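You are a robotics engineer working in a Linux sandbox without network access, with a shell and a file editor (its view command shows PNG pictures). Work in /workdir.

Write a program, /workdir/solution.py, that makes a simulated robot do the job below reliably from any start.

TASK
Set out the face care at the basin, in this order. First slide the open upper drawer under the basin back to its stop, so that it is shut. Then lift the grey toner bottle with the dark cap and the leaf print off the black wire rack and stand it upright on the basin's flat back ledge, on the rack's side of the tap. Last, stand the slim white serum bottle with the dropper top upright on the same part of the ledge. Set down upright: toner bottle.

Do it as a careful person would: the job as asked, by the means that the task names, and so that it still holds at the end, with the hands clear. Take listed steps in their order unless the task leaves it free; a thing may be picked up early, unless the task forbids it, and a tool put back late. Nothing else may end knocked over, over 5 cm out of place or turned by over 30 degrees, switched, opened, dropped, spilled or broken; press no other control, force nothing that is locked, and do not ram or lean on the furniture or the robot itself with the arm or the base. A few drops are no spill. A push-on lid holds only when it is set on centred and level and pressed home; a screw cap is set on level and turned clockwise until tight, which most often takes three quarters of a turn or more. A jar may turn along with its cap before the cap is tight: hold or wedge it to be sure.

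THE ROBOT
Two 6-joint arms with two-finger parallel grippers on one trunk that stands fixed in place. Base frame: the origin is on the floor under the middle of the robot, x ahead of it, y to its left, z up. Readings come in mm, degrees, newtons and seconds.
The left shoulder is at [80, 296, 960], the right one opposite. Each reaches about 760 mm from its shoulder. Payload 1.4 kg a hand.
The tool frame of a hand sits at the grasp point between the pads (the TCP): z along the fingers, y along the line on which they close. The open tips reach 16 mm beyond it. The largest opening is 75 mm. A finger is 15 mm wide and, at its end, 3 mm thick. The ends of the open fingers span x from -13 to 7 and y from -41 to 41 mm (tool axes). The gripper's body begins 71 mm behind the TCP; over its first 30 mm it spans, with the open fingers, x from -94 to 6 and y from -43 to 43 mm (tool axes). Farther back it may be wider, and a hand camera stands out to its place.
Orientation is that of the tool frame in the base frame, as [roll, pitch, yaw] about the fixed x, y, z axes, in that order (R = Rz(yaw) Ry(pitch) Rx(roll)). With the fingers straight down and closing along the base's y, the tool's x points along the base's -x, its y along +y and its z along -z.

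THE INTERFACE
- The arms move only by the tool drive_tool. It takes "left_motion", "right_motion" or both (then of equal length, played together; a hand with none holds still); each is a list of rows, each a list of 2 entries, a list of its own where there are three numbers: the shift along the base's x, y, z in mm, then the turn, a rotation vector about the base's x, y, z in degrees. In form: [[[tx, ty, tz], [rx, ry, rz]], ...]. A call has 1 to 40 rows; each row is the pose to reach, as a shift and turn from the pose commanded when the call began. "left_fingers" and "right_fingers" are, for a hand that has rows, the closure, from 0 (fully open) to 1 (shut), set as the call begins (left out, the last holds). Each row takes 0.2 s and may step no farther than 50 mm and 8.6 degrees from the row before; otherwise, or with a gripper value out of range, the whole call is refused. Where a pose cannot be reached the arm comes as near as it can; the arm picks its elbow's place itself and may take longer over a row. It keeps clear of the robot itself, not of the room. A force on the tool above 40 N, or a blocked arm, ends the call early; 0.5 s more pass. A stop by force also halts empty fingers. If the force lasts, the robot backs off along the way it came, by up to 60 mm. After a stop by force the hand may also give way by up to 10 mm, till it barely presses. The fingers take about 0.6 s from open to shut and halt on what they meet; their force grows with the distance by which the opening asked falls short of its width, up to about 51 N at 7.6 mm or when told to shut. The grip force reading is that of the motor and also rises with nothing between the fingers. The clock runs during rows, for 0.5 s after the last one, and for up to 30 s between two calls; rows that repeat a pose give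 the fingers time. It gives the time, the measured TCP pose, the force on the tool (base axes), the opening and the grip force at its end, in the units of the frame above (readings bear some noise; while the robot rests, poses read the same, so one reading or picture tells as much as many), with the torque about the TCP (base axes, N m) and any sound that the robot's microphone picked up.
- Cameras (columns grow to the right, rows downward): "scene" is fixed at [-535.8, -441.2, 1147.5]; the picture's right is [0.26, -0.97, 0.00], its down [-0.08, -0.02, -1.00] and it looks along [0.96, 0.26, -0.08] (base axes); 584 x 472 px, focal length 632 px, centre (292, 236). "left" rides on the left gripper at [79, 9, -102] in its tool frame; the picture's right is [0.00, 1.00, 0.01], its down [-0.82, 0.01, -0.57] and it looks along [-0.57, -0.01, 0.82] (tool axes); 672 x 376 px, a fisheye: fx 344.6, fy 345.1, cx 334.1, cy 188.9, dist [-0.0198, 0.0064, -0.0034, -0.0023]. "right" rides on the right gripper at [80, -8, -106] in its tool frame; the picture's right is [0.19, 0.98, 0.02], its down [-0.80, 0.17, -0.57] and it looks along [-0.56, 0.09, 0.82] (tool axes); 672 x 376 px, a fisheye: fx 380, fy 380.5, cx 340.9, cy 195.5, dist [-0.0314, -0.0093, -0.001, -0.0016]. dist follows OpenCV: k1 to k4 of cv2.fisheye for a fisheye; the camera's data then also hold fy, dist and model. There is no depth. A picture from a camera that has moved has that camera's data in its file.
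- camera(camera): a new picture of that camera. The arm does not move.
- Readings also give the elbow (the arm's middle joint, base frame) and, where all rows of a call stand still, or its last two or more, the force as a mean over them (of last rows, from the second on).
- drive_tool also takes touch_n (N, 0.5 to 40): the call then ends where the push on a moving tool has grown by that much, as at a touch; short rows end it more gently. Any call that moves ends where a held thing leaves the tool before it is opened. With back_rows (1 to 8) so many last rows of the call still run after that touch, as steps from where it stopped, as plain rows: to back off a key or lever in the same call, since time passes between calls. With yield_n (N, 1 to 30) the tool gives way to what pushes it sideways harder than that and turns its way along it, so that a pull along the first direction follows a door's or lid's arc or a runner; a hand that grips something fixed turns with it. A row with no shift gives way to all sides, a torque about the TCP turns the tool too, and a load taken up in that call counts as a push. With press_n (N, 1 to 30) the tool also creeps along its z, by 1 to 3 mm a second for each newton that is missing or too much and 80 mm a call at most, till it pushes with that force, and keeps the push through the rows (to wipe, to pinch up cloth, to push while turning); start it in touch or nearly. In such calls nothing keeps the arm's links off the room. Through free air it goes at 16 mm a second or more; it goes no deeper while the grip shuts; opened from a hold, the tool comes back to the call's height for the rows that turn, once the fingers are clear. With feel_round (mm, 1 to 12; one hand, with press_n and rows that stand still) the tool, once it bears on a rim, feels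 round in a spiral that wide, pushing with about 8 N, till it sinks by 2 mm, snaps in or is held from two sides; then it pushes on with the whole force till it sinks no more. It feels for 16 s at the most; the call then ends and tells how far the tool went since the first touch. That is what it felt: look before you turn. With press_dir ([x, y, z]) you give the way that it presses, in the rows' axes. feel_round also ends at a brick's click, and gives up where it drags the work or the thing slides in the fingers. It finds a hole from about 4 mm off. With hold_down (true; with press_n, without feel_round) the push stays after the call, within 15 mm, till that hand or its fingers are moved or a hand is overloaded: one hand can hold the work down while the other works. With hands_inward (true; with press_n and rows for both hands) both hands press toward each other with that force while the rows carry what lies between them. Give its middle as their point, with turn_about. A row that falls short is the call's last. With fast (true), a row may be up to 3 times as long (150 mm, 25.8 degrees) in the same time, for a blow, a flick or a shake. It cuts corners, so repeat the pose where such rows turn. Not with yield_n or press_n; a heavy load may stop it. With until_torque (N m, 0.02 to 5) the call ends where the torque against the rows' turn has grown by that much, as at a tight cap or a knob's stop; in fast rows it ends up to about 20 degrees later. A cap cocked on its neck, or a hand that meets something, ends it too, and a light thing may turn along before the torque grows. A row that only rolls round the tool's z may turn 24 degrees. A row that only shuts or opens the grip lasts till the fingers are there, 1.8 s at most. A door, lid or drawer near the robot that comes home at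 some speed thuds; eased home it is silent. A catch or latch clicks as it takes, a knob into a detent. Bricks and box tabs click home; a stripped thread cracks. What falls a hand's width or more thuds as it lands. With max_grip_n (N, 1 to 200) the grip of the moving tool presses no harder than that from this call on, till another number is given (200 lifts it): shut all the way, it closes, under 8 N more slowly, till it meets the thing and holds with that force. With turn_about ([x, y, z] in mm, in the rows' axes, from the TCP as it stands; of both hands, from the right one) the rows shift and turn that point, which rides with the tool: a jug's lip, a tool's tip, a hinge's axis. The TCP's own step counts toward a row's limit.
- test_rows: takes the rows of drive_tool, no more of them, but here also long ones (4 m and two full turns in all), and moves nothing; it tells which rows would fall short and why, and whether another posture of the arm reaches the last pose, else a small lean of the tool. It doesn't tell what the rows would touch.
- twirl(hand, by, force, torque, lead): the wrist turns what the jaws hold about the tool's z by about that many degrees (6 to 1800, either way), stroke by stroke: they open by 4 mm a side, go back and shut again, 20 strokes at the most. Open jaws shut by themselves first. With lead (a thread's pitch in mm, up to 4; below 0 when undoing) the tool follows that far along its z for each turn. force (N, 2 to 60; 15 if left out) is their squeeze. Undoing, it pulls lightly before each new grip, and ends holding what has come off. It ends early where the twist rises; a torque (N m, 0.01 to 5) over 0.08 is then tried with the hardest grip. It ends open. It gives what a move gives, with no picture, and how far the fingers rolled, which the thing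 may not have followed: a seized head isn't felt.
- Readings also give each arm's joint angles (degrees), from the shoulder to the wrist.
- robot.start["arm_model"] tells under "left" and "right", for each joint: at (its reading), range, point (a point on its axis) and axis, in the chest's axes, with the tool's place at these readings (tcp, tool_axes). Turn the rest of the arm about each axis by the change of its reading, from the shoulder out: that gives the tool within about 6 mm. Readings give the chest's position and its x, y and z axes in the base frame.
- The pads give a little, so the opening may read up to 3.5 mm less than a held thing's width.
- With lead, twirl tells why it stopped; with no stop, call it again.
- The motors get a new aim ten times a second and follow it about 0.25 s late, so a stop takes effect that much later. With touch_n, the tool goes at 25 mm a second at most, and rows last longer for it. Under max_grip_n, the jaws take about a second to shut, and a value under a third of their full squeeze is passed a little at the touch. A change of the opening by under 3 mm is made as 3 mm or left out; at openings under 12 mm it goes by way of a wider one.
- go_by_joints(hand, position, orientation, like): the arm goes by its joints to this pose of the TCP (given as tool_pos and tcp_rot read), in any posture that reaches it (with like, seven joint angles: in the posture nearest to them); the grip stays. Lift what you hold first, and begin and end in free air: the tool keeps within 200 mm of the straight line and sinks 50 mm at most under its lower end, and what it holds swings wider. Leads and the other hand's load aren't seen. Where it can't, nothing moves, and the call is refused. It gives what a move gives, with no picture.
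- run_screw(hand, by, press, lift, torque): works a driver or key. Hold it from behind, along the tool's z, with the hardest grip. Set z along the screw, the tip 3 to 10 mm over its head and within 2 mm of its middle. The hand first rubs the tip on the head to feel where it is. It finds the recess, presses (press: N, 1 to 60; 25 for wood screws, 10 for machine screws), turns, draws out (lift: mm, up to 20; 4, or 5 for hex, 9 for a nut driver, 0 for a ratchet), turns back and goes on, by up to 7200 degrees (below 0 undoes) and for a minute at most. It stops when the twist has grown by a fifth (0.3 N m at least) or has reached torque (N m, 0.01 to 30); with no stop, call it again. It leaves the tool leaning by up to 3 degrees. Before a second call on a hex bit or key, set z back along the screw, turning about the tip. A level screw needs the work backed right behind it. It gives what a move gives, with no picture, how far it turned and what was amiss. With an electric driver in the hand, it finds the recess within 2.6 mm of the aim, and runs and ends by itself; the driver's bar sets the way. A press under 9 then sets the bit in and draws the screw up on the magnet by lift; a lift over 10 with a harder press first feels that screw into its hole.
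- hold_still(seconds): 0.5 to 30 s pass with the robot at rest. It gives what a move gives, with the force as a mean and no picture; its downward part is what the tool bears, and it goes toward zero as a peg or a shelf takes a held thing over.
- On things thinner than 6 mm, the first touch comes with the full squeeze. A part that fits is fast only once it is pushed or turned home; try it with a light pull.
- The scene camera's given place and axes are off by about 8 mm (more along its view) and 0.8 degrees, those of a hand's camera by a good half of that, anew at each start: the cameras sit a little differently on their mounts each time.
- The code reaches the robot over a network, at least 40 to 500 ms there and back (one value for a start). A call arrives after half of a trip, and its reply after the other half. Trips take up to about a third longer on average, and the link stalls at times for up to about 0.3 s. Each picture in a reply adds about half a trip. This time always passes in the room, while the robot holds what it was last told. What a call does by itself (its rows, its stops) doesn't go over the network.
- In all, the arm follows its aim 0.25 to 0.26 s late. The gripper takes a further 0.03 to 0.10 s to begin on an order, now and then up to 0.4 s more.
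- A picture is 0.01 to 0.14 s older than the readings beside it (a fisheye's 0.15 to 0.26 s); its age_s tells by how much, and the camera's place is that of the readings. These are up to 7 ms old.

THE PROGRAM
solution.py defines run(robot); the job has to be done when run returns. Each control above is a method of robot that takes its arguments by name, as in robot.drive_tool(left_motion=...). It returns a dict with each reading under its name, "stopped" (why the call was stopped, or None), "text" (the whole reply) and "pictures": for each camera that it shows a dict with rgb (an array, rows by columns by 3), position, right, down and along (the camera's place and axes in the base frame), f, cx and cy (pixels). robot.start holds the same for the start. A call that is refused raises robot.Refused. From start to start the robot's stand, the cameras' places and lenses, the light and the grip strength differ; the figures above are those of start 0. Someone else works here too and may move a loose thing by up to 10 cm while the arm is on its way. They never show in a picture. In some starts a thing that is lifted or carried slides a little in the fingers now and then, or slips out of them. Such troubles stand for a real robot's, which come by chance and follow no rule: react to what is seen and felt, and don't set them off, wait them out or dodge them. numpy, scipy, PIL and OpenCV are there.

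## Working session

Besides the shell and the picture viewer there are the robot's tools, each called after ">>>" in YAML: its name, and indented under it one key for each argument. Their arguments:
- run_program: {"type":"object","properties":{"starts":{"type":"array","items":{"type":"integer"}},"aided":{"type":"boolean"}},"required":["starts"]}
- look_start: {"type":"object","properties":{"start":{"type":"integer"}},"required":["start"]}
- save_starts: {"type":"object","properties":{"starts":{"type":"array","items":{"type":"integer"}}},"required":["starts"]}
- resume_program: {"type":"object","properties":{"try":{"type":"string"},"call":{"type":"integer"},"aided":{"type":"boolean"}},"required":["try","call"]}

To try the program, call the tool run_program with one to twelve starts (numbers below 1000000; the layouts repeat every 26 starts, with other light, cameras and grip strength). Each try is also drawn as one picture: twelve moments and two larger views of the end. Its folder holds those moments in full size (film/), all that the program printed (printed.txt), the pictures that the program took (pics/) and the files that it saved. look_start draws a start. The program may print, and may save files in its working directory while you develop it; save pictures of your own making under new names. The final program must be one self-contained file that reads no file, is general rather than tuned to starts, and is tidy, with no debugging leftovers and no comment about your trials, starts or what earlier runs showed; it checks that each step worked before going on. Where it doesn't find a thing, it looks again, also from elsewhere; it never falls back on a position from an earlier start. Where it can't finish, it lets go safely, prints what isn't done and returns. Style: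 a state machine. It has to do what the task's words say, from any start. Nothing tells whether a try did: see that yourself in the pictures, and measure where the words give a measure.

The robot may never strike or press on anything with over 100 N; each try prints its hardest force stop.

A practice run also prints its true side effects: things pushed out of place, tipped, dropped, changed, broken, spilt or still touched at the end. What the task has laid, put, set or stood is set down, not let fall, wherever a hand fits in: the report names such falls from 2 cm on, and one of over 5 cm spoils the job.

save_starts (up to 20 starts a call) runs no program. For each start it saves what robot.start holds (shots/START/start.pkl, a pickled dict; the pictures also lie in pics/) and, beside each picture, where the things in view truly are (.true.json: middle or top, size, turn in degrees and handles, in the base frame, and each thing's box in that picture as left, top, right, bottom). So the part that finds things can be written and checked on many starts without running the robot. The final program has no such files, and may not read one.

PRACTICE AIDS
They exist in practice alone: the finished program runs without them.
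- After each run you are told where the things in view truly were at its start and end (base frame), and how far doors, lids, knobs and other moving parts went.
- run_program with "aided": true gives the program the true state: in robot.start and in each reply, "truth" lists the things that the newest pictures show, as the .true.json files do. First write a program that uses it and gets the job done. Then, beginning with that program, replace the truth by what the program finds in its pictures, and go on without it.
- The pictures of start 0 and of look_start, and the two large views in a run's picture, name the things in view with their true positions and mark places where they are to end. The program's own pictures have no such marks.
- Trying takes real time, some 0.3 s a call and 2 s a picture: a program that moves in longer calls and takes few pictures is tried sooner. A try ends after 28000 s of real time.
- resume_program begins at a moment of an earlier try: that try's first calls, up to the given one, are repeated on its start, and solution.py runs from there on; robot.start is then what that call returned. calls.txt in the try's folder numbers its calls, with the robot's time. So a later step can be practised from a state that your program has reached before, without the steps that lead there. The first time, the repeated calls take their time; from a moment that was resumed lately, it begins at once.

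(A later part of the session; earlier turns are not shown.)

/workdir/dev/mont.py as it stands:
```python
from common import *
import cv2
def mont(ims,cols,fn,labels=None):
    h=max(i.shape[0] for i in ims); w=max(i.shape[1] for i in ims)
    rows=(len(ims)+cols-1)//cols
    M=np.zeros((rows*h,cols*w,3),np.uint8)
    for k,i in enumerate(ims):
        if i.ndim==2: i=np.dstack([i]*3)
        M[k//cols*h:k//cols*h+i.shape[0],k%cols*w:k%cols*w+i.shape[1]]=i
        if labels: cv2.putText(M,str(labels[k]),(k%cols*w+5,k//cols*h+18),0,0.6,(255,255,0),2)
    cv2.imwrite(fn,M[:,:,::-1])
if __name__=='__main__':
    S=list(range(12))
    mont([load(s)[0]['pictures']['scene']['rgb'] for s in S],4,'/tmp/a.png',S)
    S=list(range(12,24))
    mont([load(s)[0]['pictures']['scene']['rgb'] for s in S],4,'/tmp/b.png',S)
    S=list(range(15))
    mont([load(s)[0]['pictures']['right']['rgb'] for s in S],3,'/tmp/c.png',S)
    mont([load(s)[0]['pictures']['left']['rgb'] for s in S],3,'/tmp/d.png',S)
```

```bash
cd /workdir/dev && cat parts/p4.py parts/p5.py; cat tail.py build.sh ed.py
```

```text
# ------------------------------------------------------------------------------------ planning

FINGERS = len(finger_balls(0))
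LIFT, HOVER, PLAY = 35, 14, 8
Push = namedtuple("Push", "cost arm shut")
Grasp = namedtuple("Grasp", "pose heading pitch depth gap")


def crowding(clearance, wanted):
    return np.maximum(0, 1 - clearance / wanted) ** 2


def strain(joints):
    return crowding(joint_room(joints), 25) + 10 * crowding(joint_room(joints), 6)


def plan_route(world, arm, goal, gap, margin=25):
    """Joint rows to the goal through free air, by way of a point in between where needed."""
    start, solids = arm.joints(), np.vstack([world.fixtures(), world.things()])
    weights = np.array([1, 1, .8, .5, .4, .2])
    ends = world.clearances(arm, np.array([start, goal]), gap, solids).min(1) - 3

    def rows(vias, count):
        return np.concatenate([np.linspace(start, vias, count, axis=-2), np.linspace(vias, goal, count, axis=-2)], -2)

    best = vias = (start + goal)[None] / 2
    for spread in (10, 20, 40, 40, 20, 10, 5, 0):
        path = rows(vias, 12)
        wanted = np.minimum(ends[0] + norm((path - start) * weights, axis=-1), ends[1] + norm((path - goal) * weights, axis=-1))
        clear = world.clearances(arm, path.reshape(-1, 6), gap, solids).min(1).reshape(len(vias), -1)
        lack = (np.minimum(wanted, margin) - clear).max(1).clip(0)
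        order = np.argsort(30 * lack + norm(np.diff(path, axis=1) * weights, axis=-1).sum(1))
        best = vias[order[:3]]
        if lack[order[0]] == 0:
            break
        vias = world.random.choice(best, 100) + spread * world.random.normal(size=(100, 6))
        vias = np.vstack([best, vias.clip(JOINT_LOW + 6, JOINT_HIGH - 10)])
    if clear[order[0]].min() < min(4, *ends):
        raise Setback("there is no clear way")
    legs = ((start, best[0]), (best[0], goal))
    return np.vstack([np.linspace(a, b, int(norm((b - a) * np.sqrt(weights)) / 3) + 2)[1:] for a, b in legs])


def plan_look(world, arm, targets, eye, margin=25):
    """Joints at which the hand's camera, as near to eye as may be, sees the targets past the open fingers."""
    count, mount = 8000, arm.mount()
    eyes = eye + world.random.normal(size=(count, 3)) * world.random.uniform(15, 130, (count, 1))
    x, y, z = (targets.mean(0) - eyes).T
    heading, pitch, roll = 14 * world.random.normal(size=(3, count))
    poses = aim(eyes, angle(y, x) + heading, angle(-z, np.hypot(x, y)) + 33 + pitch, roll) @ shift(*-mount[:3, 3])
    joints = arm.solve(poses)
    cost = norm(eyes - eye, axis=1) / 100 + 8 * (1 - arm.window.shows(into(poses @ mount, targets)).mean(1)) + strain(joints)
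    best = np.argsort(cost)[:1200]
    clear = world.clearances(arm, joints[best], FULL_GAP, np.vstack([world.fixtures(), world.things()])).min(1)
    sight = out_of(world.room(), np.linspace(eyes[best], targets.mean(0), 12, axis=1))
    blocked = gaps(np.insert(sight, 3, 25, -1), world.body(arm)).min((1, 2)) < 0
    choice = np.argmin(cost[best] + 30 * crowding(clear, 1.5 * margin) + 3 * blocked)
    if clear[choice] < margin / 2 or joint_room(joints[best[choice]]) < 0:
        raise Setback("there is no place to look from")
    return joints[best[choice]]


def plan_push(world, arm):
    """The pose at which the shut fingers hold the drawer against its stop, with room and little give."""
    x, z, heading, pitch, roll = grid(np.arange(-300, 70, 40), (-105, -118, -135, -160), np.arange(45, 140, 15),
                                      np.arange(0, 65, 10), np.arange(-90, 91, 45))
    poses = aim(vector(x, -600, z), heading, pitch, roll) @ shift(z=-15)
    fingers = carried(poses, finger_balls(0))
    poses = shift(y=drawer_solids(0)[1, 2] - (fingers[..., 1] + fingers[..., 3]).max(1)) @ poses
    openings = np.linspace(0, world.opening + 25, 3)
    joints = arm.solve(shift(y=-openings)[:, None] @ poses)
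    fit = joint_room(joints).min(0) > 6
    if not fit.any():
        return Push(np.inf, arm, None)
    poses, joints = poses[fit], joints[:, fit]
    cost = strain(joints).max(0) + 8 * crowding(
        gaps(carried(poses, finger_balls(0)), np.vstack([FURNITURE, drawer_solids(0)[:1]])).min((1, 2)), 12)
    for opening, stage in zip(openings, joints):
        clear = world.clearances(arm, stage, 0, np.vstack([FURNITURE, drawer_solids(min(opening, world.opening))]))
        cost = cost + 8 * crowding(clear[:, :-FINGERS].min(1), 35)
    moved = links(joints[0][:, None] + np.eye(6), arm.side)[3] - links(joints[0][:, None], arm.side)[3]
    levers = moved[..., :3, 3] @ world.room()[:3, 1]
    cost = cost + norm(levers / (8, 8, 8, 1, 1, 1), axis=1)
    return Push(cost.min(), arm, poses[cost.argmin()])


def hold(world, name, feet, heading, pitch, depth):
    """Tool poses that have the bottle's cap depth mm beyond the grasp point when it stands at feet."""
    kind, height = BOTTLES[name], world.belief[name][3]
    level = kind.profile[kind.neck, 0] * height + 11
    return aim(feet + Z * level, heading, pitch) @ shift(2, 0, -depth)


def bottle_balls(world, name):
    kind, (_, _, radius, height) = BOTTLES[name], world.belief[name]
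    levels, ways = np.linspace(radius, height - 8, 9), np.arange(8) * np.pi / 4
    girths = np.minimum(radius * np.interp(levels / height, *kind.profile.T[:2]), height - levels)
    return np.vstack([vector(0, 0, levels, girths), vector((radius - 3) * np.cos(ways), (radius - 3) * np.sin(ways), 3, 3)])


def plan_spot(world, arm, name, pitch, wish):
    """Cost, place and heading for standing the bottle on the ledge with the tool at that pitch."""
    radius = world.belief[name][2]
    x, y, heading = grid(*(np.linspace(-1, 1, n) * (half - radius - 7) for half, n in zip(LEDGE, (13, 5))),
                         np.arange(50, 175, 8))
    feet = vector(x, y, 0)
    joints = arm.solve(hold(world, name, feet, heading, pitch, 5))
    others = world.things(but=name)
    beside = gaps(carried(frame(place=feet), bottle_balls(world, name)), others).min((1, 2), initial=99)
    cost = strain(joints) + norm(feet - wish, axis=1) / 100 + 10 * crowding(beside, 20)
    best = np.argsort(cost)[:300]
    clear = world.clearances(arm, joints[best], 2 * radius, np.vstack([world.fixtures(), others])).min(1)
    cost = cost[best] + 8 * crowding(clear, 18)
    return cost.min(), feet[best[cost.argmin()]], heading[best[cost.argmin()]]


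def plan_grasp(world, arm, name, wish):
    """The grasp on the cap that keeps clearest of the neighbours and also lets the bottle be set down."""
    kind, (foot, radius, _) = BOTTLES[name], world.bottle(name)
    gap = 2 * radius * kind.profile[kind.neck, 1] + PLAY
    pitches = np.arange(-12, 37, 4)
    spot_costs = [plan_spot(world, arm, name, pitch, wish)[0] for pitch in pitches]
    heading, pitch, depth = grid(np.arange(50, 180, 3), np.arange(-12, 37, 2), (3, 6, 9))
    poses = hold(world, name, foot, heading, pitch, depth)
    stages = np.array([poses, poses @ shift(z=-15), poses @ shift(z=-35), shift(z=LIFT) @ poses])
    cost = np.interp(pitch, pitches, spot_costs) + strain(arm.solve(stages)).max(0) + (depth / 10) ** 2 + abs(pitch - 20) / 50
    best = np.argsort(cost)[:1000]
    cost, joints = cost[best], arm.solve(stages[:, best]).reshape(-1, 6)
    for solids, wanted, weight in ((world.fixtures(), 15, 8), (world.things(but=name), 8, 1.5)):
        clear = world.clearances(arm, joints, gap, solids).min(1).reshape(len(stages), -1).min(0)
        cost += weight * crowding(clear, wanted)
    choice = best[cost.argmin()]
    if joint_room(arm.solve(poses[choice])) < 0:
        raise Setback(f"the {name} is out of reach")
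    return Grasp(poses[choice], heading[choice], pitch[choice], depth[choice], gap)


def plan_carry(world, arm, name, start, grip, spot, heading):
    """Tool poses that take the upright bottle from start to just over the spot.

    grip is the bottle's pose in the tool frame. The way runs level, then down, then level again.
    """
    foot = (start @ grip)[:3, 3]
    first = np.r_[foot, 0]
    last = np.r_[spot + Z * HOVER, heading - angle(start[1, 2], start[0, 2])]
    solids, load = np.vstack([world.fixtures(), world.things(but=name)]), carried(grip, bottle_balls(world, name))

    def poses_at(points):
        return frame(place=points[..., :3]) @ turn("z", points[..., 3]) @ shift(*-foot) @ start

    def judge(ways, whole):
        points = np.linspace(ways[:, :-1], ways[:, 1:], 9, axis=2)[:, :, 1:].reshape(len(ways), -1, 4)
        poses = poses_at(points)
        joints = arm.solve(poses)
        cost = 4 * crowding(gaps(carried(poses, load), solids).min((-1, -2)), 14) + strain(joints) / 2
        if whole:
            cost += 2 * crowding(world.clearances(arm, joints.reshape(-1, 6), 20, solids).min(1), 14).reshape(cost.shape)
        lengths = np.repeat(norm(np.diff(ways, axis=1), axis=-1), 8, 1) / 8
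        return cost.max(1) + ((cost + .15) * lengths).sum(1) / 40

    count = 600
    bearing, distance = world.random.uniform((0, 15), (2 * np.pi, 110), (count, 2)).T
    ways = np.tile([first, first, last, last, last], (count, 1, 1))
    ways[:, 1] += vector(distance * np.cos(bearing), distance * np.sin(bearing), 0, world.random.normal(0, 12, count))
    ways[:, 2:4] += world.random.normal(size=(count, 1, 4)) * (25, 25, 0, 10)
    ways[:, 2, 2] = foot[2]
    best = ways[np.argsort(np.concatenate([judge(part, False) for part in np.split(ways, 6)]))[:40]]
    for spread in (14, 10, 7, 5, 4, 3):
        ways = world.random.choice(best, 80)
        ways[:, 1:4] += spread * world.random.normal(size=(80, 3, 4)) * world.random.integers(2, size=(80, 3, 1))
        ways = np.concatenate([best, ways])
        best = ways[np.argsort(judge(ways, True))[:5]]
    return poses_at(best[0, 1:])


# --------------------------------------------------------------------------- the state machine

STEPS = {"drawer": "shutting the drawer", "toner": "standing the toner on the ledge",
         "serum": "standing the serum on the ledge"}
WISHES = {"toner": (-45, 10, 0), "serum": (15, 0, 0)}
SHUT_WITHIN, GRIP_FORCE, PUSH_LIMIT, SETBACKS = 4, 200, 34, 5


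def block(xs, ys, zs):
    return vector(*grid(np.linspace(*xs, 7), np.linspace(*ys, 2), np.linspace(*zs, 4)))


class Job:
    """Each state is a method that returns the next one; a Setback leads to recover."""

    def __init__(self, robot):
        self.robot, self.world = robot, World(robot)
        self.todo, self.setbacks = list(STEPS), 0
        self.arm = self.lifter = self.grasp = self.grip = None

    def run(self):
        state = self.find_room
        while state:
            try:
                state = state()
            except (Setback, self.robot.Refused) as trouble:
                print(f"{state.__name__}: {trouble}")
                state = None

    def travel(self, joints, gap=FULL_GAP, margin=25):
        if abs(self.arm.gap - gap) > 3 and gap < self.arm.gap:
            self.arm.set_gap(gap)
        self.arm.follow(plan_route(self.world, self.arm, joints, gap, margin), gap)

    def look(self, targets, eye, margin=25, least=25):
        self.travel(plan_look(self.world, self.arm, targets, np.array(eye), margin), margin=margin)
        view = self.arm.picture()
        if not self.world.study(view, self.arm, least):
            raise Setback("the furniture is not where it was expected")
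        return view

    def use(self, arm):
        if self.arm not in (None, arm):
            self.travel(self.arm.home)
        self.arm = arm

    def next_step(self):
        self.todo.pop(0)
        self.setbacks = 0
        return self.find_bottles if self.todo else self.park

    def find_room(self):
        world = self.world
        view = world.scene_picture()
        world.guess_room([view] + [arm.picture() for arm in world.arms])
        if not world.study(view, least=120):
            raise Setback("the basin is not in sight")
        world.opening = world.drawer_opening(view) or 100
        self.lifter = world.arms[int(world.room()[1, 3] > 0)]
        self.use(self.lifter)
        self.look(block((-200, 150), (0, 60), (0, 190)), (100, -400, 200), 45, 120)
        return self.measure_drawer

    def measure_drawer(self):
        world = self.world
        push = min((plan_push(world, arm) for arm in world.arms), key=lambda p: p.cost + (p.arm is not self.arm))
        if push.arm is not self.arm:
            self.use(push.arm)
            self.look(block((-300, 100), (-100, 60), (0, 190)), (-100, -480, 170), 45, 120)
        view = self.look(block((LIP_LEFT, LIP_RIGHT), (LIP_FRONT - world.opening - 20, -330), (-100, 0)), (-100, -600, 120))
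        opening = world.drawer_opening(view)
        if opening is None:
            raise Setback("the drawer's handle is not in sight")
        world.opening = max(opening, 0)
        return self.next_step() if opening <= SHUT_WITHIN else self.push_drawer

    def push_drawer(self):
        world, arm = self.world, self.arm
        shut = plan_push(world, arm).shut
        self.travel(arm.solve(shift(y=-world.opening - 25) @ shut), gap=0)
        rest, out = (arm.sag, arm.friction), world.opening + 25
        for _ in range(40):
            arm.glide(shift(y=np.clip(out / 2, 6, 14) - out) @ shut, step=4)
            before, out = out, shut[1, 3] - arm.hand()[1, 3]
            if out < -4 or (out < 6 and before - out < 1.5) or norm(arm.feel("force")) > PUSH_LIMIT:
                break
        arm.sag, arm.friction = rest
        world.opening = max(out, 0)
        arm.glide(shift(y=-out - 60) @ shut)
        return self.measure_drawer

    def find_bottles(self):
        world = self.world
        self.use(self.lifter)
        rack = block((45, 185), (-10, 55), (165, 310))
        world.floors = {}
        views = [self.look(rack, eye) for eye in ((220, -260, 230), (20, -270, 230))]
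        for name in BOTTLES:
            world.locate(name, views)
        if self.todo[0] not in world.floors:
            raise Setback(f"the {self.todo[0]} is not in sight")
        world.study(views[-1], self.arm)
        if "toner" not in self.todo:
            world.floors["toner"] = 0
        return self.approach

    def approach(self):
        world, arm, name = self.world, self.arm, self.todo[0]
        self.grasp = grasp = plan_grasp(world, arm, name, WISHES[name])

        def target(back):
            return hold(world, name, world.bottle(name)[0], grasp.heading, grasp.pitch, grasp.depth + back)

        self.travel(arm.solve(target(90)))
        for back in (90, 45, 20, 0):
            arm.settle(target(back), 1.2 + back / 30)
            view = arm.picture()
            world.study(view, arm)
            if back == 45:
                arm.set_gap(grasp.gap)
        arm.settle(target(0))
        return self.take

    def take(self):
        world, arm, name = self.world, self.arm, self.todo[0]
        arm.set_gap(0, max_grip_n=GRIP_FORCE)
        if not -6 < arm.gap - (self.grasp.gap - PLAY) < 3:
            raise Setback(f"the {name} is not in the fingers")
        self.grip = inv(arm.hand()) @ shift(*world.bottle(name)[0])
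        self.grip[1, 3] = 0
        arm.settle(shift(z=LIFT) @ arm.hand(), 2)
        arm.picture()
        return self.carry

    def carry(self):
        world, arm, name = self.world, self.arm, self.todo[0]
        _, spot, heading = plan_spot(world, arm, name, self.grasp.pitch, WISHES[name])
        for pose in plan_carry(world, arm, name, arm.hand(), self.grip, spot, heading):
            arm.glide(pose)
        del world.floors[name]
        world.study(arm.picture(), arm)
        arm.settle(pose)
        return self.set_down

    def set_down(self):
        world, arm, name = self.world, self.arm, self.todo[0]
        start = arm.hand()
        for depth in range(HOVER - 5, HOVER + 25, 3):
            arm.glide(shift(z=-depth) @ start, step=2, learn=False)
            if depth - (start - arm.hand())[2, 3] > 5:
                break
        foot = (arm.hand() @ self.grip)[:3, 3]
        arm.picture()
        world.scene_picture()
        arm.set_gap(self.grasp.gap + 10)
        world.floors[name] = 0
        world.belief.assume(name, [*foot[:2], *world.belief[name][2:]], [3, 3, .3, 1])
        arm.glide(start @ shift(z=-70))
        return self.check_bottle

    def check_bottle(self):
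        world, name = self.world, self.todo[0]
        view = self.look(block((-80, 80), (-30, 30), (0, 130)), (40, -280, 110))
        if world.locate(name, [view]) < LIKE:
            raise Setback(f"the {name} is not standing on the ledge")
        return self.next_step()

    def park(self):
        return None


def run(robot):
    Job(robot).run()


# ======== development logging ========
import pickle, time, traceback
np.set_printoptions(precision=1, suppress=True, linewidth=200)
_G = []; _JL = []; _L = []; _N = [0]; _REC = []; _J = [None]
def log(*a): _L.append(' '.join(('%.2f' % x if isinstance(x, (float, np.floating)) else str(x)) for x in a))
def hpr(M):
    h = angle(M[1, 2], M[0, 2]); p = angle(-M[2, 2], np.hypot(*M[:2, 2])); r = inv(aim(M[:3, 3], h, p)) @ M
    return np.r_[M[:3, 3], h, p, angle(r[1, 0], r[0, 0])]
def _draw(view, pose, edges, tag):
    im = ((view.picture['rgb'] / 255.) ** .75 * 255).astype(np.uint8)
    if edges is not None:
        r, c = view.cells(view.pixel(into(pose, edges[:, :3]))); ok = view.free[r, c] > 0; im[r[ok], c[ok]] = (255, 0, 0)
    if 'dist' in view.picture: im = im[::-1, ::-1]
    _N[0] += 1; cv2.imwrite(f'v{_N[0]:02d}.jpg', im[:, :, ::-1], [1, 92])
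def _wrap(cls, name, after):
    f = getattr(cls, name) if cls else globals()[name]
    def g(*a, **k):
        r = f(*a, **k); after(r, *a, **k); return r
    g.__name__ = name
    if cls: setattr(cls, name, g)
    else: globals()[name] = g
_ab = Belief.absorb
def _absorb(self, view, camera, edges, names, least):
    arm = _J[0].arm; ok = arm is not None; h = arm.hand() if ok else None
    n = _ab(self, view, camera, edges, names, least); _draw(view, camera(), edges(), '')
    log(f'   v{_N[0]:02d} n', n, 'jump', twist_of(inv(h) @ arm.hand())[:3] if ok else '', *[f'{k[:2]}{self[k]}' for k in names if k in ('toner', 'serum', 'slip')])
    return n
Belief.absorb = _absorb
_wrap(World, 'locate', lambda r, w, name, views, *a: log('   locate', name, r, name in w.floors and (w.belief[name], int(w.floors[name]))))
_wrap(World, 'drawer_opening', lambda r, w, v: log('   opening', r))
_wrap(None, 'plan_grasp', lambda r, *a: log('   grasp', r.heading, r.pitch, r.depth, r.gap))
_wrap(None, 'plan_push', lambda r, *a: log('   push', r.arm.name, r.cost, None if r.shut is None else hpr(r.shut)))
class _Robot:
    def __init__(s, r): s.r = r; s.start = r.start; s.Refused = r.Refused; _REC.append(('start', {}, r.start))
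    def __getattr__(s, n):
        def f(**k):
            r = getattr(s.r, n)(**k); _REC.append((n, k, r)); return r
        return f
_sd = Arm.send
def _send(self, poses, gap=None, **k):
    try: _sd(self, poses, gap, **k)
    finally:
        R = self.world.readings; tr = ''
        for t in R.get('truth', []):
            if t['name'] == 'upper vanity drawer' and _J[0].todo[:1] == ['drawer']: tr += f" dr {t['now']}"
            if _J[0].todo and t['name'] == f'face {_J[0].todo[0]} bottle' and t['centre'][2] > 700 and self.gap < 45:
                d = np.array(t['centre']) - self.reading()[:3, 3]
                if k.get('max_grip_n'): _G[:] = [d @ self.reading()[:3, :3]]
                if _G and self.feel('finger_force') > 5: tr += f" slid {d @ self.reading()[:3, :3] - _G[0]} tilt {t['tilt']}"
        snd = [l for l in R['text'].split('\n') if 'sound' in l.lower() or 'heard' in l.lower()]
        log('  ', len(_REC) - 1, f"t{R['time']:.0f}", self.name[0], len(poses), hpr(self.hand()), 'F', self.world.room()[:3, :3].T @ self.feel('force'), 'g', self.gap, tr, R['stopped'] or '', *snd)
Arm.send = _send
for _n in [n for n, f in vars(Job).items() if callable(f) and f.__code__.co_argcount == 1 and n != 'run']:
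    def _mk(n, f):
        def g(self): log(n); return f(self)
        g.__name__ = n; return g
    setattr(Job, _n, _mk(_n, getattr(Job, _n)))
_fo = Arm.follow
def _follow(self, path, *a, **k):
    q = self.joints(); _fo(self, path, *a, **k)
    _JL.append((len(_REC) - 1, q, path[-1], self.joints(), joints_for(self.sent, self.side) - joints_for(self.reading(), self.side), self.way, self.sag, self.friction))
Arm.follow = _follow
def run(robot):
    try:
        _J[0] = Job(_Robot(robot)); _J[0].run()
    except Exception: print(traceback.format_exc()[-700:])
    finally:
        open('out.txt', 'w').write(__import__('re').sub(' +', ' ', '\n'.join(_L)).replace('[ ', '[').replace('array', '') + '\n'); pickle.dump(_JL, open('jl.pkl', 'wb')); pickle.dump(_REC, open('rec.pkl', 'wb'))
#!/bin/bash
# build.sh [dev]
cd /workdir/dev; cat parts/p?.py > sol.py
if [ -n "$1" ]; then cat sol.py $@ > ../solution.py; else cp sol.py ../solution.py; fi
import glob,re
def rep(a,b):
    n=0
    for f in sorted(glob.glob('/workdir/dev/parts/p?.py')):
        s=open(f).read(); k=s.count(a); n+=k
        if k: open(f,'w').write(s.replace(a,b))
    if n!=1: print('!! count',n,a[:60])
def fn(name,new):
    """replace def name (top level or method)"""
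    n=0
    for f in sorted(glob.glob('/workdir/dev/parts/p?.py')):
        L=open(f).read().split('\n')
        for i,l in enumerate(L):
            if l.strip().startswith('def '+name):
                ind=len(l)-len(l.lstrip()); j=i+1
                while j<len(L) and (not L[j].strip() or len(L[j])-len(L[j].lstrip())>ind): j+=1
                if new:
                    while not L[j-1].strip(): j-=1
                L[i:j]=new.strip('\n').split('\n') if new else []; open(f,'w').write('\n'.join(L)); n+=1; break
    if n!=1: print('!! count',n,name)
```

```bash
cd /workdir && ls runs | tail -30; for s in 0 1 2 7 12 18; do echo == $s; grep -n "slid" runs/008_start$s/out.txt | sed -E 's/.* (t[0-9]+) .*g ([0-9.]+) slid (.*)/\1 g\2 \3/' | awk '{printf "%s | ", $0} END {print ""}' | cut -c1-1500; done
```

```text
002_start1
004_start0
004_start10
005_start1
005_start24
005_start4
006_start12
006_start16
006_start2
006_start23
006_start7
007_start2
008_start0
008_start1
008_start12
008_start18
008_start2
008_start7
== 0
t99 g21.80 [0. 0. 0.] tilt 0  | t101 g21.80 [1.7 0.1 1. ] tilt 3  | t102 g21.80 [1.3 -2. 2.2] tilt 0  | t105 g21.80 [1.3 -2.1 2. ] tilt 0  | t109 g21.80 [13.5 0.6 -0.7] tilt 5  | t114 g21.80 [15. -4.8 1.1] tilt 4  | t116 g21.80 [14.4 -1.4 -1.1] tilt 5  | t118 g21.80 [13.2 -1.8 -0.8] tilt 4  | t167 g15.50 [0. 0. 0.] tilt 0  | t169 g15.50 [0.4 0.4 -0.1] tilt 1  | t170 g15.50 [0.5 -0. 0.6] tilt 1  | t170 g15.50 [-0.6 -0.9 0.9] tilt 0  | t173 g15.50 [1.1 -0.2 1.1] tilt 0  | t178 g15.30 [3.6 2.2 -1.9] tilt 1  | t183 g15.30 [5.6 2.9 -1.6] tilt 0  | t184 g15.30 [5.3 2.1 -1.3] tilt 0  | t186 g15.30 [5.8 2.2 -0.7] tilt 0  | t187 g15.30 [4.9 1.9 -1.2] tilt 1  | t188 g15.30 [5.1 2.2 -1. ] tilt 0  | t188 g15.30 [4.2 0.5 0.9] tilt 1  | t190 g15.30 [4.5 0.9 0.4] tilt 1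  | t191 g15.30 [5.5 1.7 -1.4] tilt 1  | t192 g15.30 [5.6 2.7 -1.1] tilt 1  | t194 g15.30 [4. 1.8 -1.3] tilt 1  | 
== 1
t95 g21.00 [0. 0. 0.] tilt 0  | t97 g21.00 [0.7 0.4 0.5] tilt 2  | t98 g21.00 [1.5 3.1 -0.2] tilt 0  | t102 g21.00 [-0. -2.4 -0.9] tilt 0  | t104 g21.00 [-1.5 -0.5 2. ] tilt 1  | t109 g21.00 [-3.6 1.2 -3.9] tilt 1  | t110 g21.00 [-3.4 -1.6 -1.5] tilt 0  | t112 g21.00 [-3.7 1.4 -3.4] tilt 1  | t113 g21.00 [-3.5 0.6 -2.8] tilt 1  | t114 g21.00 [-3.8 1.1 -3.9] tilt 0  | t116 g21.00 [-4.1 -1. -1.6] tilt 1  | t163 g16.50 [0. 0. 0.] tilt 0  | t165 g16.50 [-0.6 0.3 0.4] tilt 1  | t166 g16.50 [-0.3 0.5 0.2] tilt 1  | t166 g16.50 [-0.7 -2.3 1.8] tilt 0  | t169 g16.50 [-0.6 0.2 1.9] tilt 1  | t173 g16.50 [-1.3 -1.2 0.9] tilt 0  | t178 g16.50 [-1.5 -3.5 -1.8] tilt 1  | t180 g16.50 [-0.4 -1.1 -3.4] tilt 0  | t182 g16.50 [-0.2 -3.1 0.1] tilt 0  | t183 g16.50 [-1.8 -3.1 -0.9] tilt 1  | t184 g16.50 [-0.3 -1.1 -3.4] tilt 0  | t185 g16.50 [-0.7 -1. -3.5] tilt 0  | t186 g16.50 [-1. -2.1 -3.1] tilt 1  | t188 g16.50 [-1. -1.5 -3.7] tilt 1  | 
== 2
t84 g21.80 [0. 0. 0.] tilt 0  | t86 g21.80 [1.8 -0.1 -0.2] tilt 3  | t87 g21.80 [2.2 -1.9 2.3] tilt 1  | t88 g21.80 [1.9 -2.1 2.3] tilt 0  | t89 g21.80 [2. 0.5 -0.4] tilt 1  | t92 g21.80 [0.2 -2.2 -0.4] tilt 1  | t94 g21.80 [1. -0.6 -1.8] tilt 1  | t100 g21.80 [4.4 -0.8 -2.3] tilt 1  | t102 g21.80 [5.5 -0.4 0.2] tilt 0  | t103 g21.80 [5.1 1.7 -2.3] tilt 0  | t105 g21.80 [4.4 1.7 -2. ] tilt 1  | t106 g21.80 [5.2 -1. 0.3] tilt 1  | t108 g21.80 [4.1 -0.9 0.5] tilt 1  | t153 g16.60 [0. 0. 0.] tilt 0  | t155 g16.60 [0.4 -0.2 0.5] tilt 0  | t156 g16.60 [-0.5 -0.4 0.6] tilt 0  | t160 g16.60 [1.6 1.1 -1.1] tilt 1  | t164 g16.60 [-0.4 0.5 -1.9] tilt 0  | t169 g16.60 [0.2 3.2 -3.8] tilt 1  | t171 g16.60 [1.4 3.3 -2.5] tilt 0  | t174 g16.60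 [1.7 3.1 -2.4] tilt 0  | t175 g16.60 [0.8 3.1 -3. ] tilt 0  | t176 g16.60 [0.6 0.9 -0.3] tilt 1  | t177 g16.60 [0.2 0.8 0. ] tilt 0  | t178 g16.60 [0.9 1.4 -1.1] tilt 1  | 
== 7
t106 g21.90 [0. 0. 0.] tilt 0  | t108 g21.90 [2.2 0.4 1. ] tilt 3  | t110 g21.90 [1.9 0.3 0.7] tilt 0  | t111 g21.90 [1.7 -0.3 0.9] tilt 0  | t116 g21.90 [0.3 -1.9 1.6] tilt 1  | t117 g21.90 [-0.7 -1.8 1.6] tilt 1  | t123 g21.90 [-0.8 0.9 -1.9] tilt 1  | t124 g21.90 [-1.2 -1. -0. ] tilt 1  | t127 g21.90 [-1.4 0.4 -2.4] tilt 1  | t129 g21.90 [-1.9 0.2 -2.2] tilt 1  | t130 g21.90 [-1.5 -1.3 -1.1] tilt 0  | t132 g21.90 [-2. -0.7 -0.7] tilt 0  | t133 g21.90 [-1.8 -0.7 -0.4] tilt 1  | t135 g21.90 [-2. -1.5 -0.5] tilt 1  | t185 g15.90 [0. 0. 0.] tilt 0  | t188 g15.90 [-0.3 0.6 -0. ] tilt 1  | t189 g15.90 [0.5 -0.4 1. ] tilt 0  | t194 g15.90 [-1. -2.1 -1.8] tilt 1  | t199 g15.90 [-2.7 -1.5 -0.1] tilt 0  | t205 g15.90 [-0.8 0.8 -4.7] tilt 1  | t208 g15.90 [0.5 1.6 -3.1] tilt 0  | t211 g15.90 [-0.1 2.2 -3.4] tilt 1  | t212 g15.90 [0.7 1. -3.3] tilt 1  | t213 g15.90 [-0.7 0.3 -0.6] tilt 0  | t214 g15.90 [-0.4 0.6 -1. ] tilt 1  | t216 g15.90 [-1.1 1.1 -2.2] tilt 1  | t217 g15.90 [0.2 0.2 -1.4] tilt 1  | t219 g15.90 [1.2 1.6 -3.7] tilt 1  | t221 g15.90 [-0.7 0.9 -1.3] tilt 1  | t223 g15.90 [0.6 1.2 -3.7] tilt 1  | 
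== 12
t110 g21.60 [0. 0. 0.] tilt 0  | t112 g21.60 [1.5 -1. 0.7] tilt 2  | t114 g21.60 [2. -2.5 2.4] tilt 1  | t119 g21.60 [-0.1 -3.2 1.7] tilt 1  | t123 g21.60 [-2.5 -2.1 2.6] tilt 0  | t128 g21.60 [-0.6 -0.5 1.4] tilt 1  | t131 g21.60 [-0. -0.5 0.9] tilt 1  | t133 g21.60 [0.6 -0.3 1.4] tilt 1  | t134 g21.60 [0.5 -1. 1.9] tilt 1  | t136 g21.60 [1.7 -0.9 1.3] tilt 1  | t137 g21.60 [-0.6 -0.8 1.3] tilt 1  | t139 g21.60 [-0.4 -0.8 1.4] tilt 1  | t140 g21.60 [-0.7 -3.5 3.3] tilt 1  | t142 g21.60 [0.1 -0.4 1.7] tilt 0  | t143 g21.60 [0. -0.8 1. ] tilt 1  | t210 g15.70 [0. 0. 0.] tilt 0  | t212 g15.70 [-0. 0.8 -0.5] tilt 1  | t214 g15.70 [0.1 0.7 -0.4] tilt 1  | t215 g15.70 [0.9 0.6 0.1] tilt 1  | t216 g15.70 [-0.8 -0.2 -0. ] tilt 1  | t220 g15.70 [-0.3 -0.8 2.5] tilt 1  | t225 g15.70 [-1.7 -1.2 3. ] tilt 2  | t230 g15.70 [-0.3 1.5 1.5] tilt 1  | t232 g15.70 [-0.6 1.1 1. ] tilt 0  | t235 g15.70 [-1.1 0.9 0.9] tilt 1  | t237 g15.70 [-0.2 1.4 0.9] tilt 1  | t238 g15.70 [-1.4 -0.6 3.3] tilt 0  | t240 g15.70 [-1.8 -0.6 3.2] tilt 0  | t241 g15.70 [-1. 0.8 1.2] tilt 1  | t243 g15.70 [-1.1 0.9 0.8] tilt 1  | 
== 18
t94 g21.80 [0. 0. 0.] tilt 0  | t96 g21.80 [0.6 0.7 0.4] tilt 3  | t98 g21.80 [1.2 0.6 0.7] tilt 0  | t99 g21.80 [1.4 3.2 -2.2] tilt 1  | t100 g21.80 [1.4 3.3 -1.3] tilt 1  | t104 g21.80 [1.1 -0.3 0.1] tilt 1  | t106 g21.80 [0.9 0. -0.2] tilt 1  | t111 g21.80 [6.5 2. -1.5] tilt 1  | t113 g21.80 [5.8 0.8 -0.4] tilt 1  | t116 g21.80 [5.4 3.4 -1.7] tilt 1  | t117 g21.80 [7. 2.9 -2.3] tilt 1  | t119 g21.80 [4.9 2.9 -1.9] tilt 1  | t120 g21.80 [4.6 2. -1.5] tilt 1  | t121 g21.80 [5. 2.2 -1.2] tilt 1  | t174 g16.50 [0. 0. 0.] tilt 0  | t176 g16.50 [-0.4 0. -0.2] tilt 1  | t177 g16.50 [0. 0.2 -0.7] tilt 0  | t181 g16.50 [2. -0.7 0.2] tilt 0  | t185 g16.50 [0.4 -3.4 0.5] tilt 1  |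 t190 g16.20 [-1. -3.1 1.9] tilt 1  | t192 g16.20 [-1.9 0.2 -0.6] tilt 0  | t194 g16.20 [-0.3 -0.9 -0.8] tilt 1  | t196 g16.20 [-1.5 -0.3 -0.6] tilt 1  | t197 g16.20 [0.7 -0.6 -0.3] tilt 1  | t198 g16.20 [-1. 0.1 -0.7] tilt 1  | t199 g16.20 [-1.4 -0.3 -0.9] tilt 0  | t201 g16.20 [-2.2 0.1 -0.9] tilt 1  | t202 g16.20 [-1.9 -0.9 -0.3] tilt 1  | 
```

```bash
cd /workdir && cat runs/008_start0/out.txt | cut -c1-150
```

```text
find_room
 v01 n 106 jump 
 v02 n 109 jump 
 v03 n 401 jump 
 opening 80.00
 4 t13 r 24 [101.6 -241.9 209.4 88.4 35.8 6.5] F [-5.5 0.1 3.7] g 75.10 dr 80.0 
 v04 n 107 jump [-0. -0. 0.]
 v05 n 335 jump [-0.4 -4.4 -8.5]
measure_drawer
 push right 4.68 [-96.4 -372.6 -154.9 105. 20. -45. ]
 push left 6.22 [-216.6 -372.5 -152.5 105. 30. -90. ]
 6 t22 r 30 [-158. -494.2 32. 111.9 70.3 4.8] F [13.8 2.5 -1.8] g 75.10 dr 80.0 
 v06 n 54 jump [1.9 1.2 5.7]
 opening 81.00
push_drawer
 push right 4.82 [-96.4 -372.6 -154.9 105. 20. -45. ]
 8 t25 r 4 [-160.3 -496.1 27. 113.8 70.7 6.2] F [4.4 0.3 0.3] g 0.00 dr 80.0 
 9 t34 r 39 [-97.5 -480.4 -155.1 105.2 20.2 -45. ] F [2.2 3.4 0.9] g 0.00 dr 80.0 
 10 t36 r 4 [-94.3 -463.2 -158.1 104.9 20. -45.2] F [-5.4 -5.2 -4.8] g 0.00 dr 80.0 
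 11 t37 r 4 [-95.4 -455.8 -157.2 105.7 20.4 -44.6] F [0.1 -3.4 -1.8] g 0.00 dr 79.9 
 12 t38 r 4 [-96.3 -443.8 -156.9 105.2 20.7 -44.7] F [-2.7 -6.4 -3.3] g 0.00 dr 67.7 
 13 t40 r 4 [-96.4 -430.9 -157.2 104.8 21. -44.5] F [-2.6 -6.3 -4.1] g 0.00 dr 54.9 
 14 t41 r 4 [-97.1 -418.3 -156.8 104.9 20.3 -44.5] F [-5.5 -9.6 -7.3] g 0.00 dr 42.5 
 15 t42 r 4 [-97.1 -405.2 -156.7 105. 20.6 -44.6] F [-3.1 -5.5 -4.8] g 0.00 dr 29.5 
 16 t44 r 4 [-93.3 -379.4 -147.5 104. 17.5 -46. ] F [2.2 2.2 0.8] g 0.00 dr 0.2 heard: thud
 17 t45 r 3 [-96. -376.1 -149.3 105.1 18.7 -46.1] F [-4. -5.1 -5.7] g 0.00 dr -0.0 
 18 t46 r 3 [-97.6 -375.5 -152.7 105.9 19.9 -45.2] F [0.1 -5.5 0.8] g 0.00 dr -0.0 
 19 t48 r 8 [-96.9 -434.9 -153.5 105.1 19.8 -44.9] F [2.9 3.5 3.4] g 0.00 dr -0.0 
measure_drawer
 push right 1.55 [-56.2 -373.6 -132.4 105. 10. -90. ]
 push left 12.09 [-223.8 -373.7 -157.4 75. 10. 0. ]
 20 t54 r 19 [-136.8 -490.6 66.5 110.4 52.2 13.7] F [-9.2 -4.6 -0.7] g 75.10 dr -0.0 
 v07 n 188 jump [0.8 -0. 3.4]
 opening 0.00
next_step
find_bottles
 23 t65 r 46 [199.2 -133.5 263.9 111. 19.5 15. ] F [-1.3 0.9 3.4] g 75.10 
 v08 n 176 jump [-2.2 -4.2 -1.9]
 25 t73 r 30 [67.1 -158.3 245.8 73.8 19.3 5.8] F [7.4 1. -2.6] g 75.10 
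 v09 n 196 jump [0.6 1. -0.6]
 locate toner 0.72 (([84.3, 39.5, 20.1, 119. ]), 164)
 locate serum 0.75 (([173.7, 2.6, 13.1, 124.1]), 164)
 locate micellar water 0.79 (([130.2, 29.6, 21.7, 169.3]), 164)
 locate shampoo 0.74 (([60.5, -2.3, 14.6, 68.7]), 164)
 v10 n 419 jump [-0. 0. -0.] to[83.9 39.3 20.4 119. ] se[173.8 2.7 12.8 124.6]
approach
 grasp 86 0 3 28.80
 27 t81 r 26 [76.3 -53. 271.7 86.2 0.1 -0.3] F [0.3 1.1 0.2] g 75.10 
 v11 n 209 jump [1.9 -1.6 -1.6] to[84.4 41.5 20.6 119.2] se[174.1 3.4 12.8 124.6]
 29 t85 r 10 [80.5 -5.6 274.1 86. -0.5 0.4] F [2.2 -1.9 -1.8] g 75.10 
 30 t86 r 1 [82.7 -6.2 269.5 85.6 0.1 -0.1] F [-1. -0.5 3. ] g 75.10 
 v12 n 169 jump [-1.3 0.1 -0.1] to[84.3 40.7 20.6 119.1] se[174.2 3.1 12.9 124.6]
 32 t89 r 4 [82.3 -6.4 270.1 85.4 0.1 -0.2] F [1.2 -1.3 0.2] g 28.40 
 33 t91 r 5 [84.5 16.5 267.9 85.9 0.4 -0.4] F [3.2 -4.2 -1.2] g 28.40 
 34 t92 r 1 [81.9 18.5 273.2 86.2 -0.1 0.4] F [2.7 -3.3 0. ] g 28.40 
 35 t92 r 1 [83.2 18.8 273.4 85.9 -0.2 0.1] F [-0.7 0.9 3.4] g 28.40 
 36 t93 r 1 [83. 17.9 268. 86. 0.4 -0.1] F [-0.7 1.4 2.9] g 28.40 
 v13 n 140 jump [1.4 -0.3 0.1] to[84.4 41.1 20.6 119.1] se[174.3 3.1 12.9 124.5]
 38 t96 r 5 [83.9 37.5 270.5 85.8 0.3 -0.1] F [2.4 -3.9 -1.4] g 28.40 
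 v14 n 114 jump [-0.5 0.2 -0.1] to[84.5 41.3 20.7 119.2] se[174.6 3.1 12.9 124.5]
take
 40 t99 r 4 [83.8 37.3 271.3 85.7 0.3 -0. ] F [1.1 -2.5 0.4] g 21.80 slid [0. 0. 0.] tilt 0 
 41 t101 r 7 [83.1 38.9 289.5 86. 2.1 -1.8] F [-1.5 2.2 -3.1] g 21.80 slid [1.7 0.1 1. ] tilt 3 
 42 t102 r 4 [83.6 37. 305.2 86. 0.6 -0.3] F [0.6 -0.4 -2.7] g 21.80 slid [1.3 -2. 2.2] tilt 0 
carry
 44 t105 r 4 [55.4 36.7 305.1 82.8 0.3 -0.1] F [4.3 -3.6 -2.7] g 21.80 slid [1.3 -2.1 2. ] tilt 0 
 45 t109 r 17 [-58.1 2.3 316.4 126. 1.2 -0.6] F [3.3 -4.7 -5.3] g 21.80 slid [13.5 0.6 -0.7] tilt 5 
 46 t114 r 25 [-59.2 9.8 122.9 98.7 0.7 0.1] F [4.2 -3. 0.1] g 21.80 slid [15. -4.8 1.1] tilt 4 
 47 t116 r 3 [-43.6 5.4 122.1 106.1 0. -0.2] F [-4.7 2.6 -2.3] g 21.80 slid [14.4 -1.4 -1.1] tilt 5 
 v15 n 94 jump [1.9 0.2 0.1] se[174.6 3.1 12.9 124.5]
set_down
 49 t118 r 5 [-45.1 6.8 121. 106.1 -1.1 0.3] F [0.2 -1. 2.3] g 21.80 slid [13.2 -1.8 -0.8] tilt 4 
 52 t120 r 4 [-45.1 6.8 121.4 106. -1.2 0.4] F [-0.4 -0.5 1.8] g 38.70 
 53 t123 r 9 [-26.6 -60.4 132.1 105.7 -1.8 0.9] F [-3.9 3.6 -2.8] g 38.70 
check_bottle
 54 t127 r 20 [53.5 -136.4 116.5 102.4 28. 19.8] F [-2.8 1. -0.5] g 74.70 
 v16 n 261 jump [-1.4 1.5 -0.6] se[174.6 3.1 12.9 124.5] to[-45.3 13.6 20.7 119.5]
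 locate toner 0.92 (([-34.8, 2.6, 20.1, 118.4]), 0)
next_step
find_bottles
 56 t133 r 20 [188.4 -143.4 244.7 118.2 27.3 17.6] F [-4.2 2.2 0.4] g 74.70 
 v17 n 262 jump [0. -0.4 0. ]
 58 t141 r 32 [56.3 -137.1 257.5 70.7 23.9 3.6] F [6. 0.7 -2. ] g 74.70 
 v18 n 209 jump [-0.3 0.8 0.1]
 locate toner 0.38 False
 locate serum 0.74 (([174. , 2.1, 13.1, 124.7]), 164)
 locate micellar water 0.79 (([130.1, 28. , 21.7, 168.9]), 164)
 locate shampoo 0.78 (([60.8, -2.4, 14.6, 68.8]), 164)
 v19 n 367 jump [-0.1 0.1 0. ] se[174. 2.5 12.9 124.6]
approach
 grasp 65 20 3 24.23
 60 t146 r 10 [137.4 -76.3 279.6 64.8 20.1 0. ] F [-5.4 2.2 3.3] g 74.70 
 v20 n 303 jump [0.4 0.2 0.2] se[173.8 2.5 12.8 124.6] to[-34.8 2.6 20.1 118.4]
 62 t150 r 9 [155.1 -40.4 266.9 64.9 19.8 -0. ] F [-1.1 -0.5 1.7] g 74.70 
 v21 n 256 jump [0.7 0.1 0.5] se[174. 3.1 12.8 124.6] to[-34.8 2.6 20.1 118.4]
 64 t153 r 4 [155.4 -39.1 264. 65.2 20.1 -0.3] F [-1. 0.3 1.4] g 24.10 
 65 t154 r 5 [165.8 -17.2 255. 65.1 20. -0.4] F [0.8 -2.3 1.7] g 24.10 
 66 t155 r 1 [165. -16.8 254.5 64.8 20.3 -0. ] F [4.2 -3.1 -3.3] g 24.10 
 67 t156 r 1 [163.5 -17.3 255.8 64.9 19.9 -0.2] F [-2.2 3.9 0.7] g 24.10 
 v22 n 206 jump [-0.2 -0.9 0.5] se[174. 3.5 12.8 124.6] to[-34.8 2.6 20.1 118.4]
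 69 t159 r 5 [172.6 0.5 252.7 65.1 19.8 0.1] F [0.5 -1.7 1.3] g 24.10 
 70 t160 r 1 [171.6 1.6 250.5 65.2 19.8 0.2] F [-0.9 0.1 2.5] g 24.10 
 71 t161 r 1 [171.9 0.9 249.1 65.1 20.1 0.2] F [-5. 4.9 2.4] g 24.10 
 v23 n 133 jump [0.5 0.6 0.4] se[173.9 3.7 12.9 124.6] to[-34.8 2.6 20.1 118.4]
 73 t163 r 1 [173.7 0.3 252.4 64.9 19.8 0.3] F [-2.3 2.1 0.3] g 24.10 
 74 t163 r 1 [172.4 1.6 252.4 65.1 19.6 0.6] F [0.9 -0.9 2.1] g 24.10 
 75 t164 r 1 [171.5 -0.5 244.6 65.1 20.6 -1. ] F [1.2 0.2 1.5] g 24.10 
 76 t165 r 2 [172.3 0.4 249.4 65.2 19.9 0. ] F [-2.9 2.9 1.7] g 24.10 
take
 77 t167 r 4 [172.2 0.1 249.7 65.1 20. 0.2] F [-0.1 -0.7 0.5] g 15.50 slid [0. 0. 0.] tilt 0 
 78 t169 r 7 [171.8 -0.4 282.1 65. 20.5 -0.2] F [2.9 -2.5 -5. ] g 15.50 slid [0.4 0.4 -0.1] tilt 1 
 79 t170 r 1 [172.3 0.9 282.8 65.1 20.2 -0.1] F [-3.2 4.2 1.8] g 15.50 slid [0.5 -0. 0.6] tilt 1 
 80 t170 r 1 [173.5 0.6 285. 65. 20.1 0.4] F [1.5 0.5 -1.6] g 15.50 slid [-0.6 -0.9 0.9] tilt 0 
carry
 82 t173 r 6 [148.8 -35.3 306. 63.2 20.3 0.7] F [5.6 -2.3 -5.5] g 15.50 slid [1.1 -0.2 1.1] tilt 0 
 83 t178 r 19 [10.5 -70.4 283. 83.7 19.8 0.9] F [-3.7 0.9 2.9] g 15.30 slid [3.6 2.2 -1.9] tilt 1 
 84 t183 r 23 [6.6 -39.9 108.8 75.3 20.3 0.3] F [-0.9 -0.8 1.3] g 15.30 slid [5.6 2.9 -1.6] tilt 0 
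 85 t184 r 4 [19.2 -16.4 97.8 74.1 20. 0.4] F [3.6 -3. -0.6] g 15.30 slid [5.3 2.1 -1.3] tilt 0 
 v24 n 210 jump [-0. 0.3 -0.6] to[-36.7 6.5 19.6 116.4]
 87 t186 r 1 [21. -17.4 97.4 73.6 20.5 -0.2] F [2.5 -1.6 -2.5] g 15.30 slid [5.8 2.2 -0.7] tilt 0 
 88 t187 r 1 [18. -15. 100.7 74.1 19.8 1.1] F [-4.1 2.3 -1. ] g 15.30 slid [4.9 1.9 -1.2] tilt 1 
 89 t188 r 1 [20.6 -15.9 100.1 74. 20.1 0.3] F [-4.6 3.2 -1.4] g 15.30 slid [5.1 2.2 -1. ] tilt 0 
 90 t188 r 1 [20.8 -16.2 101.4 73.8 19.8 0.6] F [-1. 1.6 0.8] g 15.30 slid [4.2 0.5 0.9] tilt 1 
set_down
 91 t190 r 5 [19.3 -16.6 92.5 73.8 19.8 0.6] F [-1.1 0.7 0.7] g 15.30 slid [4.5 0.9 0.4] tilt 1 
 92 t191 r 2 [19.9 -16.4 90. 73.5 19.8 0.5] F [-0.5 -1.5 0.9] g 15.30 slid [5.5 1.7 -1.4] tilt 1 
 93 t192 r 2 [19.3 -15.8 90.3 73.7 19.6 0.8] F [-2.1 0.3 2.6] g 15.30 slid [5.6 2.7 -1.1] tilt 1 
 94 t194 r 4 [18.3 -14.5 89.8 73.8 19.3 1.2] F [-0.5 -2. 4. ] g 15.30 slid [4. 1.8 -1.3] tilt 1 
 97 t195 r 4 [19.1 -15.3 88.6 73.8 19.4 1. ] F [-0.9 -0.7 2. ] g 34.40 
 98 t198 r 10 [0.9 -79.6 127.2 74.1 19.5 1.4] F [1.4 -0.3 -2.3] g 34.40 
check_bottle
 99 t202 r 14 [64.6 -146.4 124.9 87.8 29.5 15.6] F [-0.5 -1.3 -0.6] g 74.70 
 v25 n 393 jump [-0.9 1. -0.7] to[-37.7 12.9 20.5 118.5] se[18.1 -8.6 12.8 124.4]
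 locate serum 0.92 (([18.2, -9.9, 13.1, 123.6]), 0)
next_step
park
```

```bash
cd /workdir/dev && cat pv.py && python pv.py 008_start0 2 43 48 81 86 007_start2:v14 2>&1 | tail -3; grep -n "slid\|take\|carry" ../runs/007_start2/out.txt | cut -c1-170 | tail -12; tail -12 ../runs/007_start2/out.txt | cut -c1-170
```

```text
import sys,glob,cv2,numpy as np,pickle,os
from mont import mont
# pv.py run cols item... ; item = call number or vNN
if os.path.exists('/tmp/a.png'): os.remove('/tmp/a.png')
r=sys.argv[1]; cols=int(sys.argv[2]); ims=[]; C={}
for it in sys.argv[3:]:
    rr=r
    if ':' in it: rr,it=it.split(':')
    if it[0]=='v': im=cv2.imread(f'../runs/{rr}/{it}.jpg')[:,:,::-1]
    else:
        if rr not in C: C[rr]=pickle.load(open(f'../runs/{rr}/rec.pkl','rb'))
        (k,p),=C[rr][int(it)][2]['pictures'].items(); im=((p['rgb']/255.)**.7*255).astype(np.uint8)
        if k!='scene': im=im[::-1,::-1]
    if cols>3 and im.shape[1]==672: im=im[:,170:510]
    ims.append(im)
mont(ims,cols,'/tmp/a.png',sys.argv[3:])
57:take
63:carry
102:take
107:carry
   65 t146 r 5 [160.2 -21.5 257.2  71.   18.1  -0.4] F [ 2.5 -3.6 -2.6] g 25.10  
   v22 n 178 jump [0.3 0.3 0.1] se[167.1   0.6  13.5 126.1] to[-42.6  -8.   20.1 118.3]
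   67 t149 r 5 [166.   -2.7 250.5  70.9  17.9   0.3] F [ 2.8 -3.6 -2.1] g 25.10  
   v23 n 156 jump [0.1 0.1 0.4] se[167.2   1.4  13.6 126.2] to[-42.6  -8.   20.1 118.3]
take
   69 t153 r 4 [165.4  -1.4 250.1  71.   17.9   0.4] F [ 2.6 -3.8  0. ] g 16.90  
   70 t155 r 8 [165.7  -2.1 278.6  70.6  18.8  -1. ] F [ 5.7 -6.3 -7. ] g 16.30  
   71 t156 r 2 [164.1   0.1 278.8  71.   18.4  -0.3] F [-0.8  0.5 -1.4] g 16.30  
   72 t157 r 2 [165.2  -0.4 286.6  70.9  17.8   0.9] F [ 6.3 -4.  -6.1] g 16.30  
carry
   74 t161 r 13 [178.  -99.2 302.7  66.3  17.9   0.7] F [-4.7  2.3  1.9] g 16.30  
   75 t165 r 18 [ 56.8 -76.8 281.4  91.   17.4   2. ] F [-3.4  2.3  2.3] g 0.10  stopped in row 18 (right hand): the held thing left the tool; the commanded pose is now t
```

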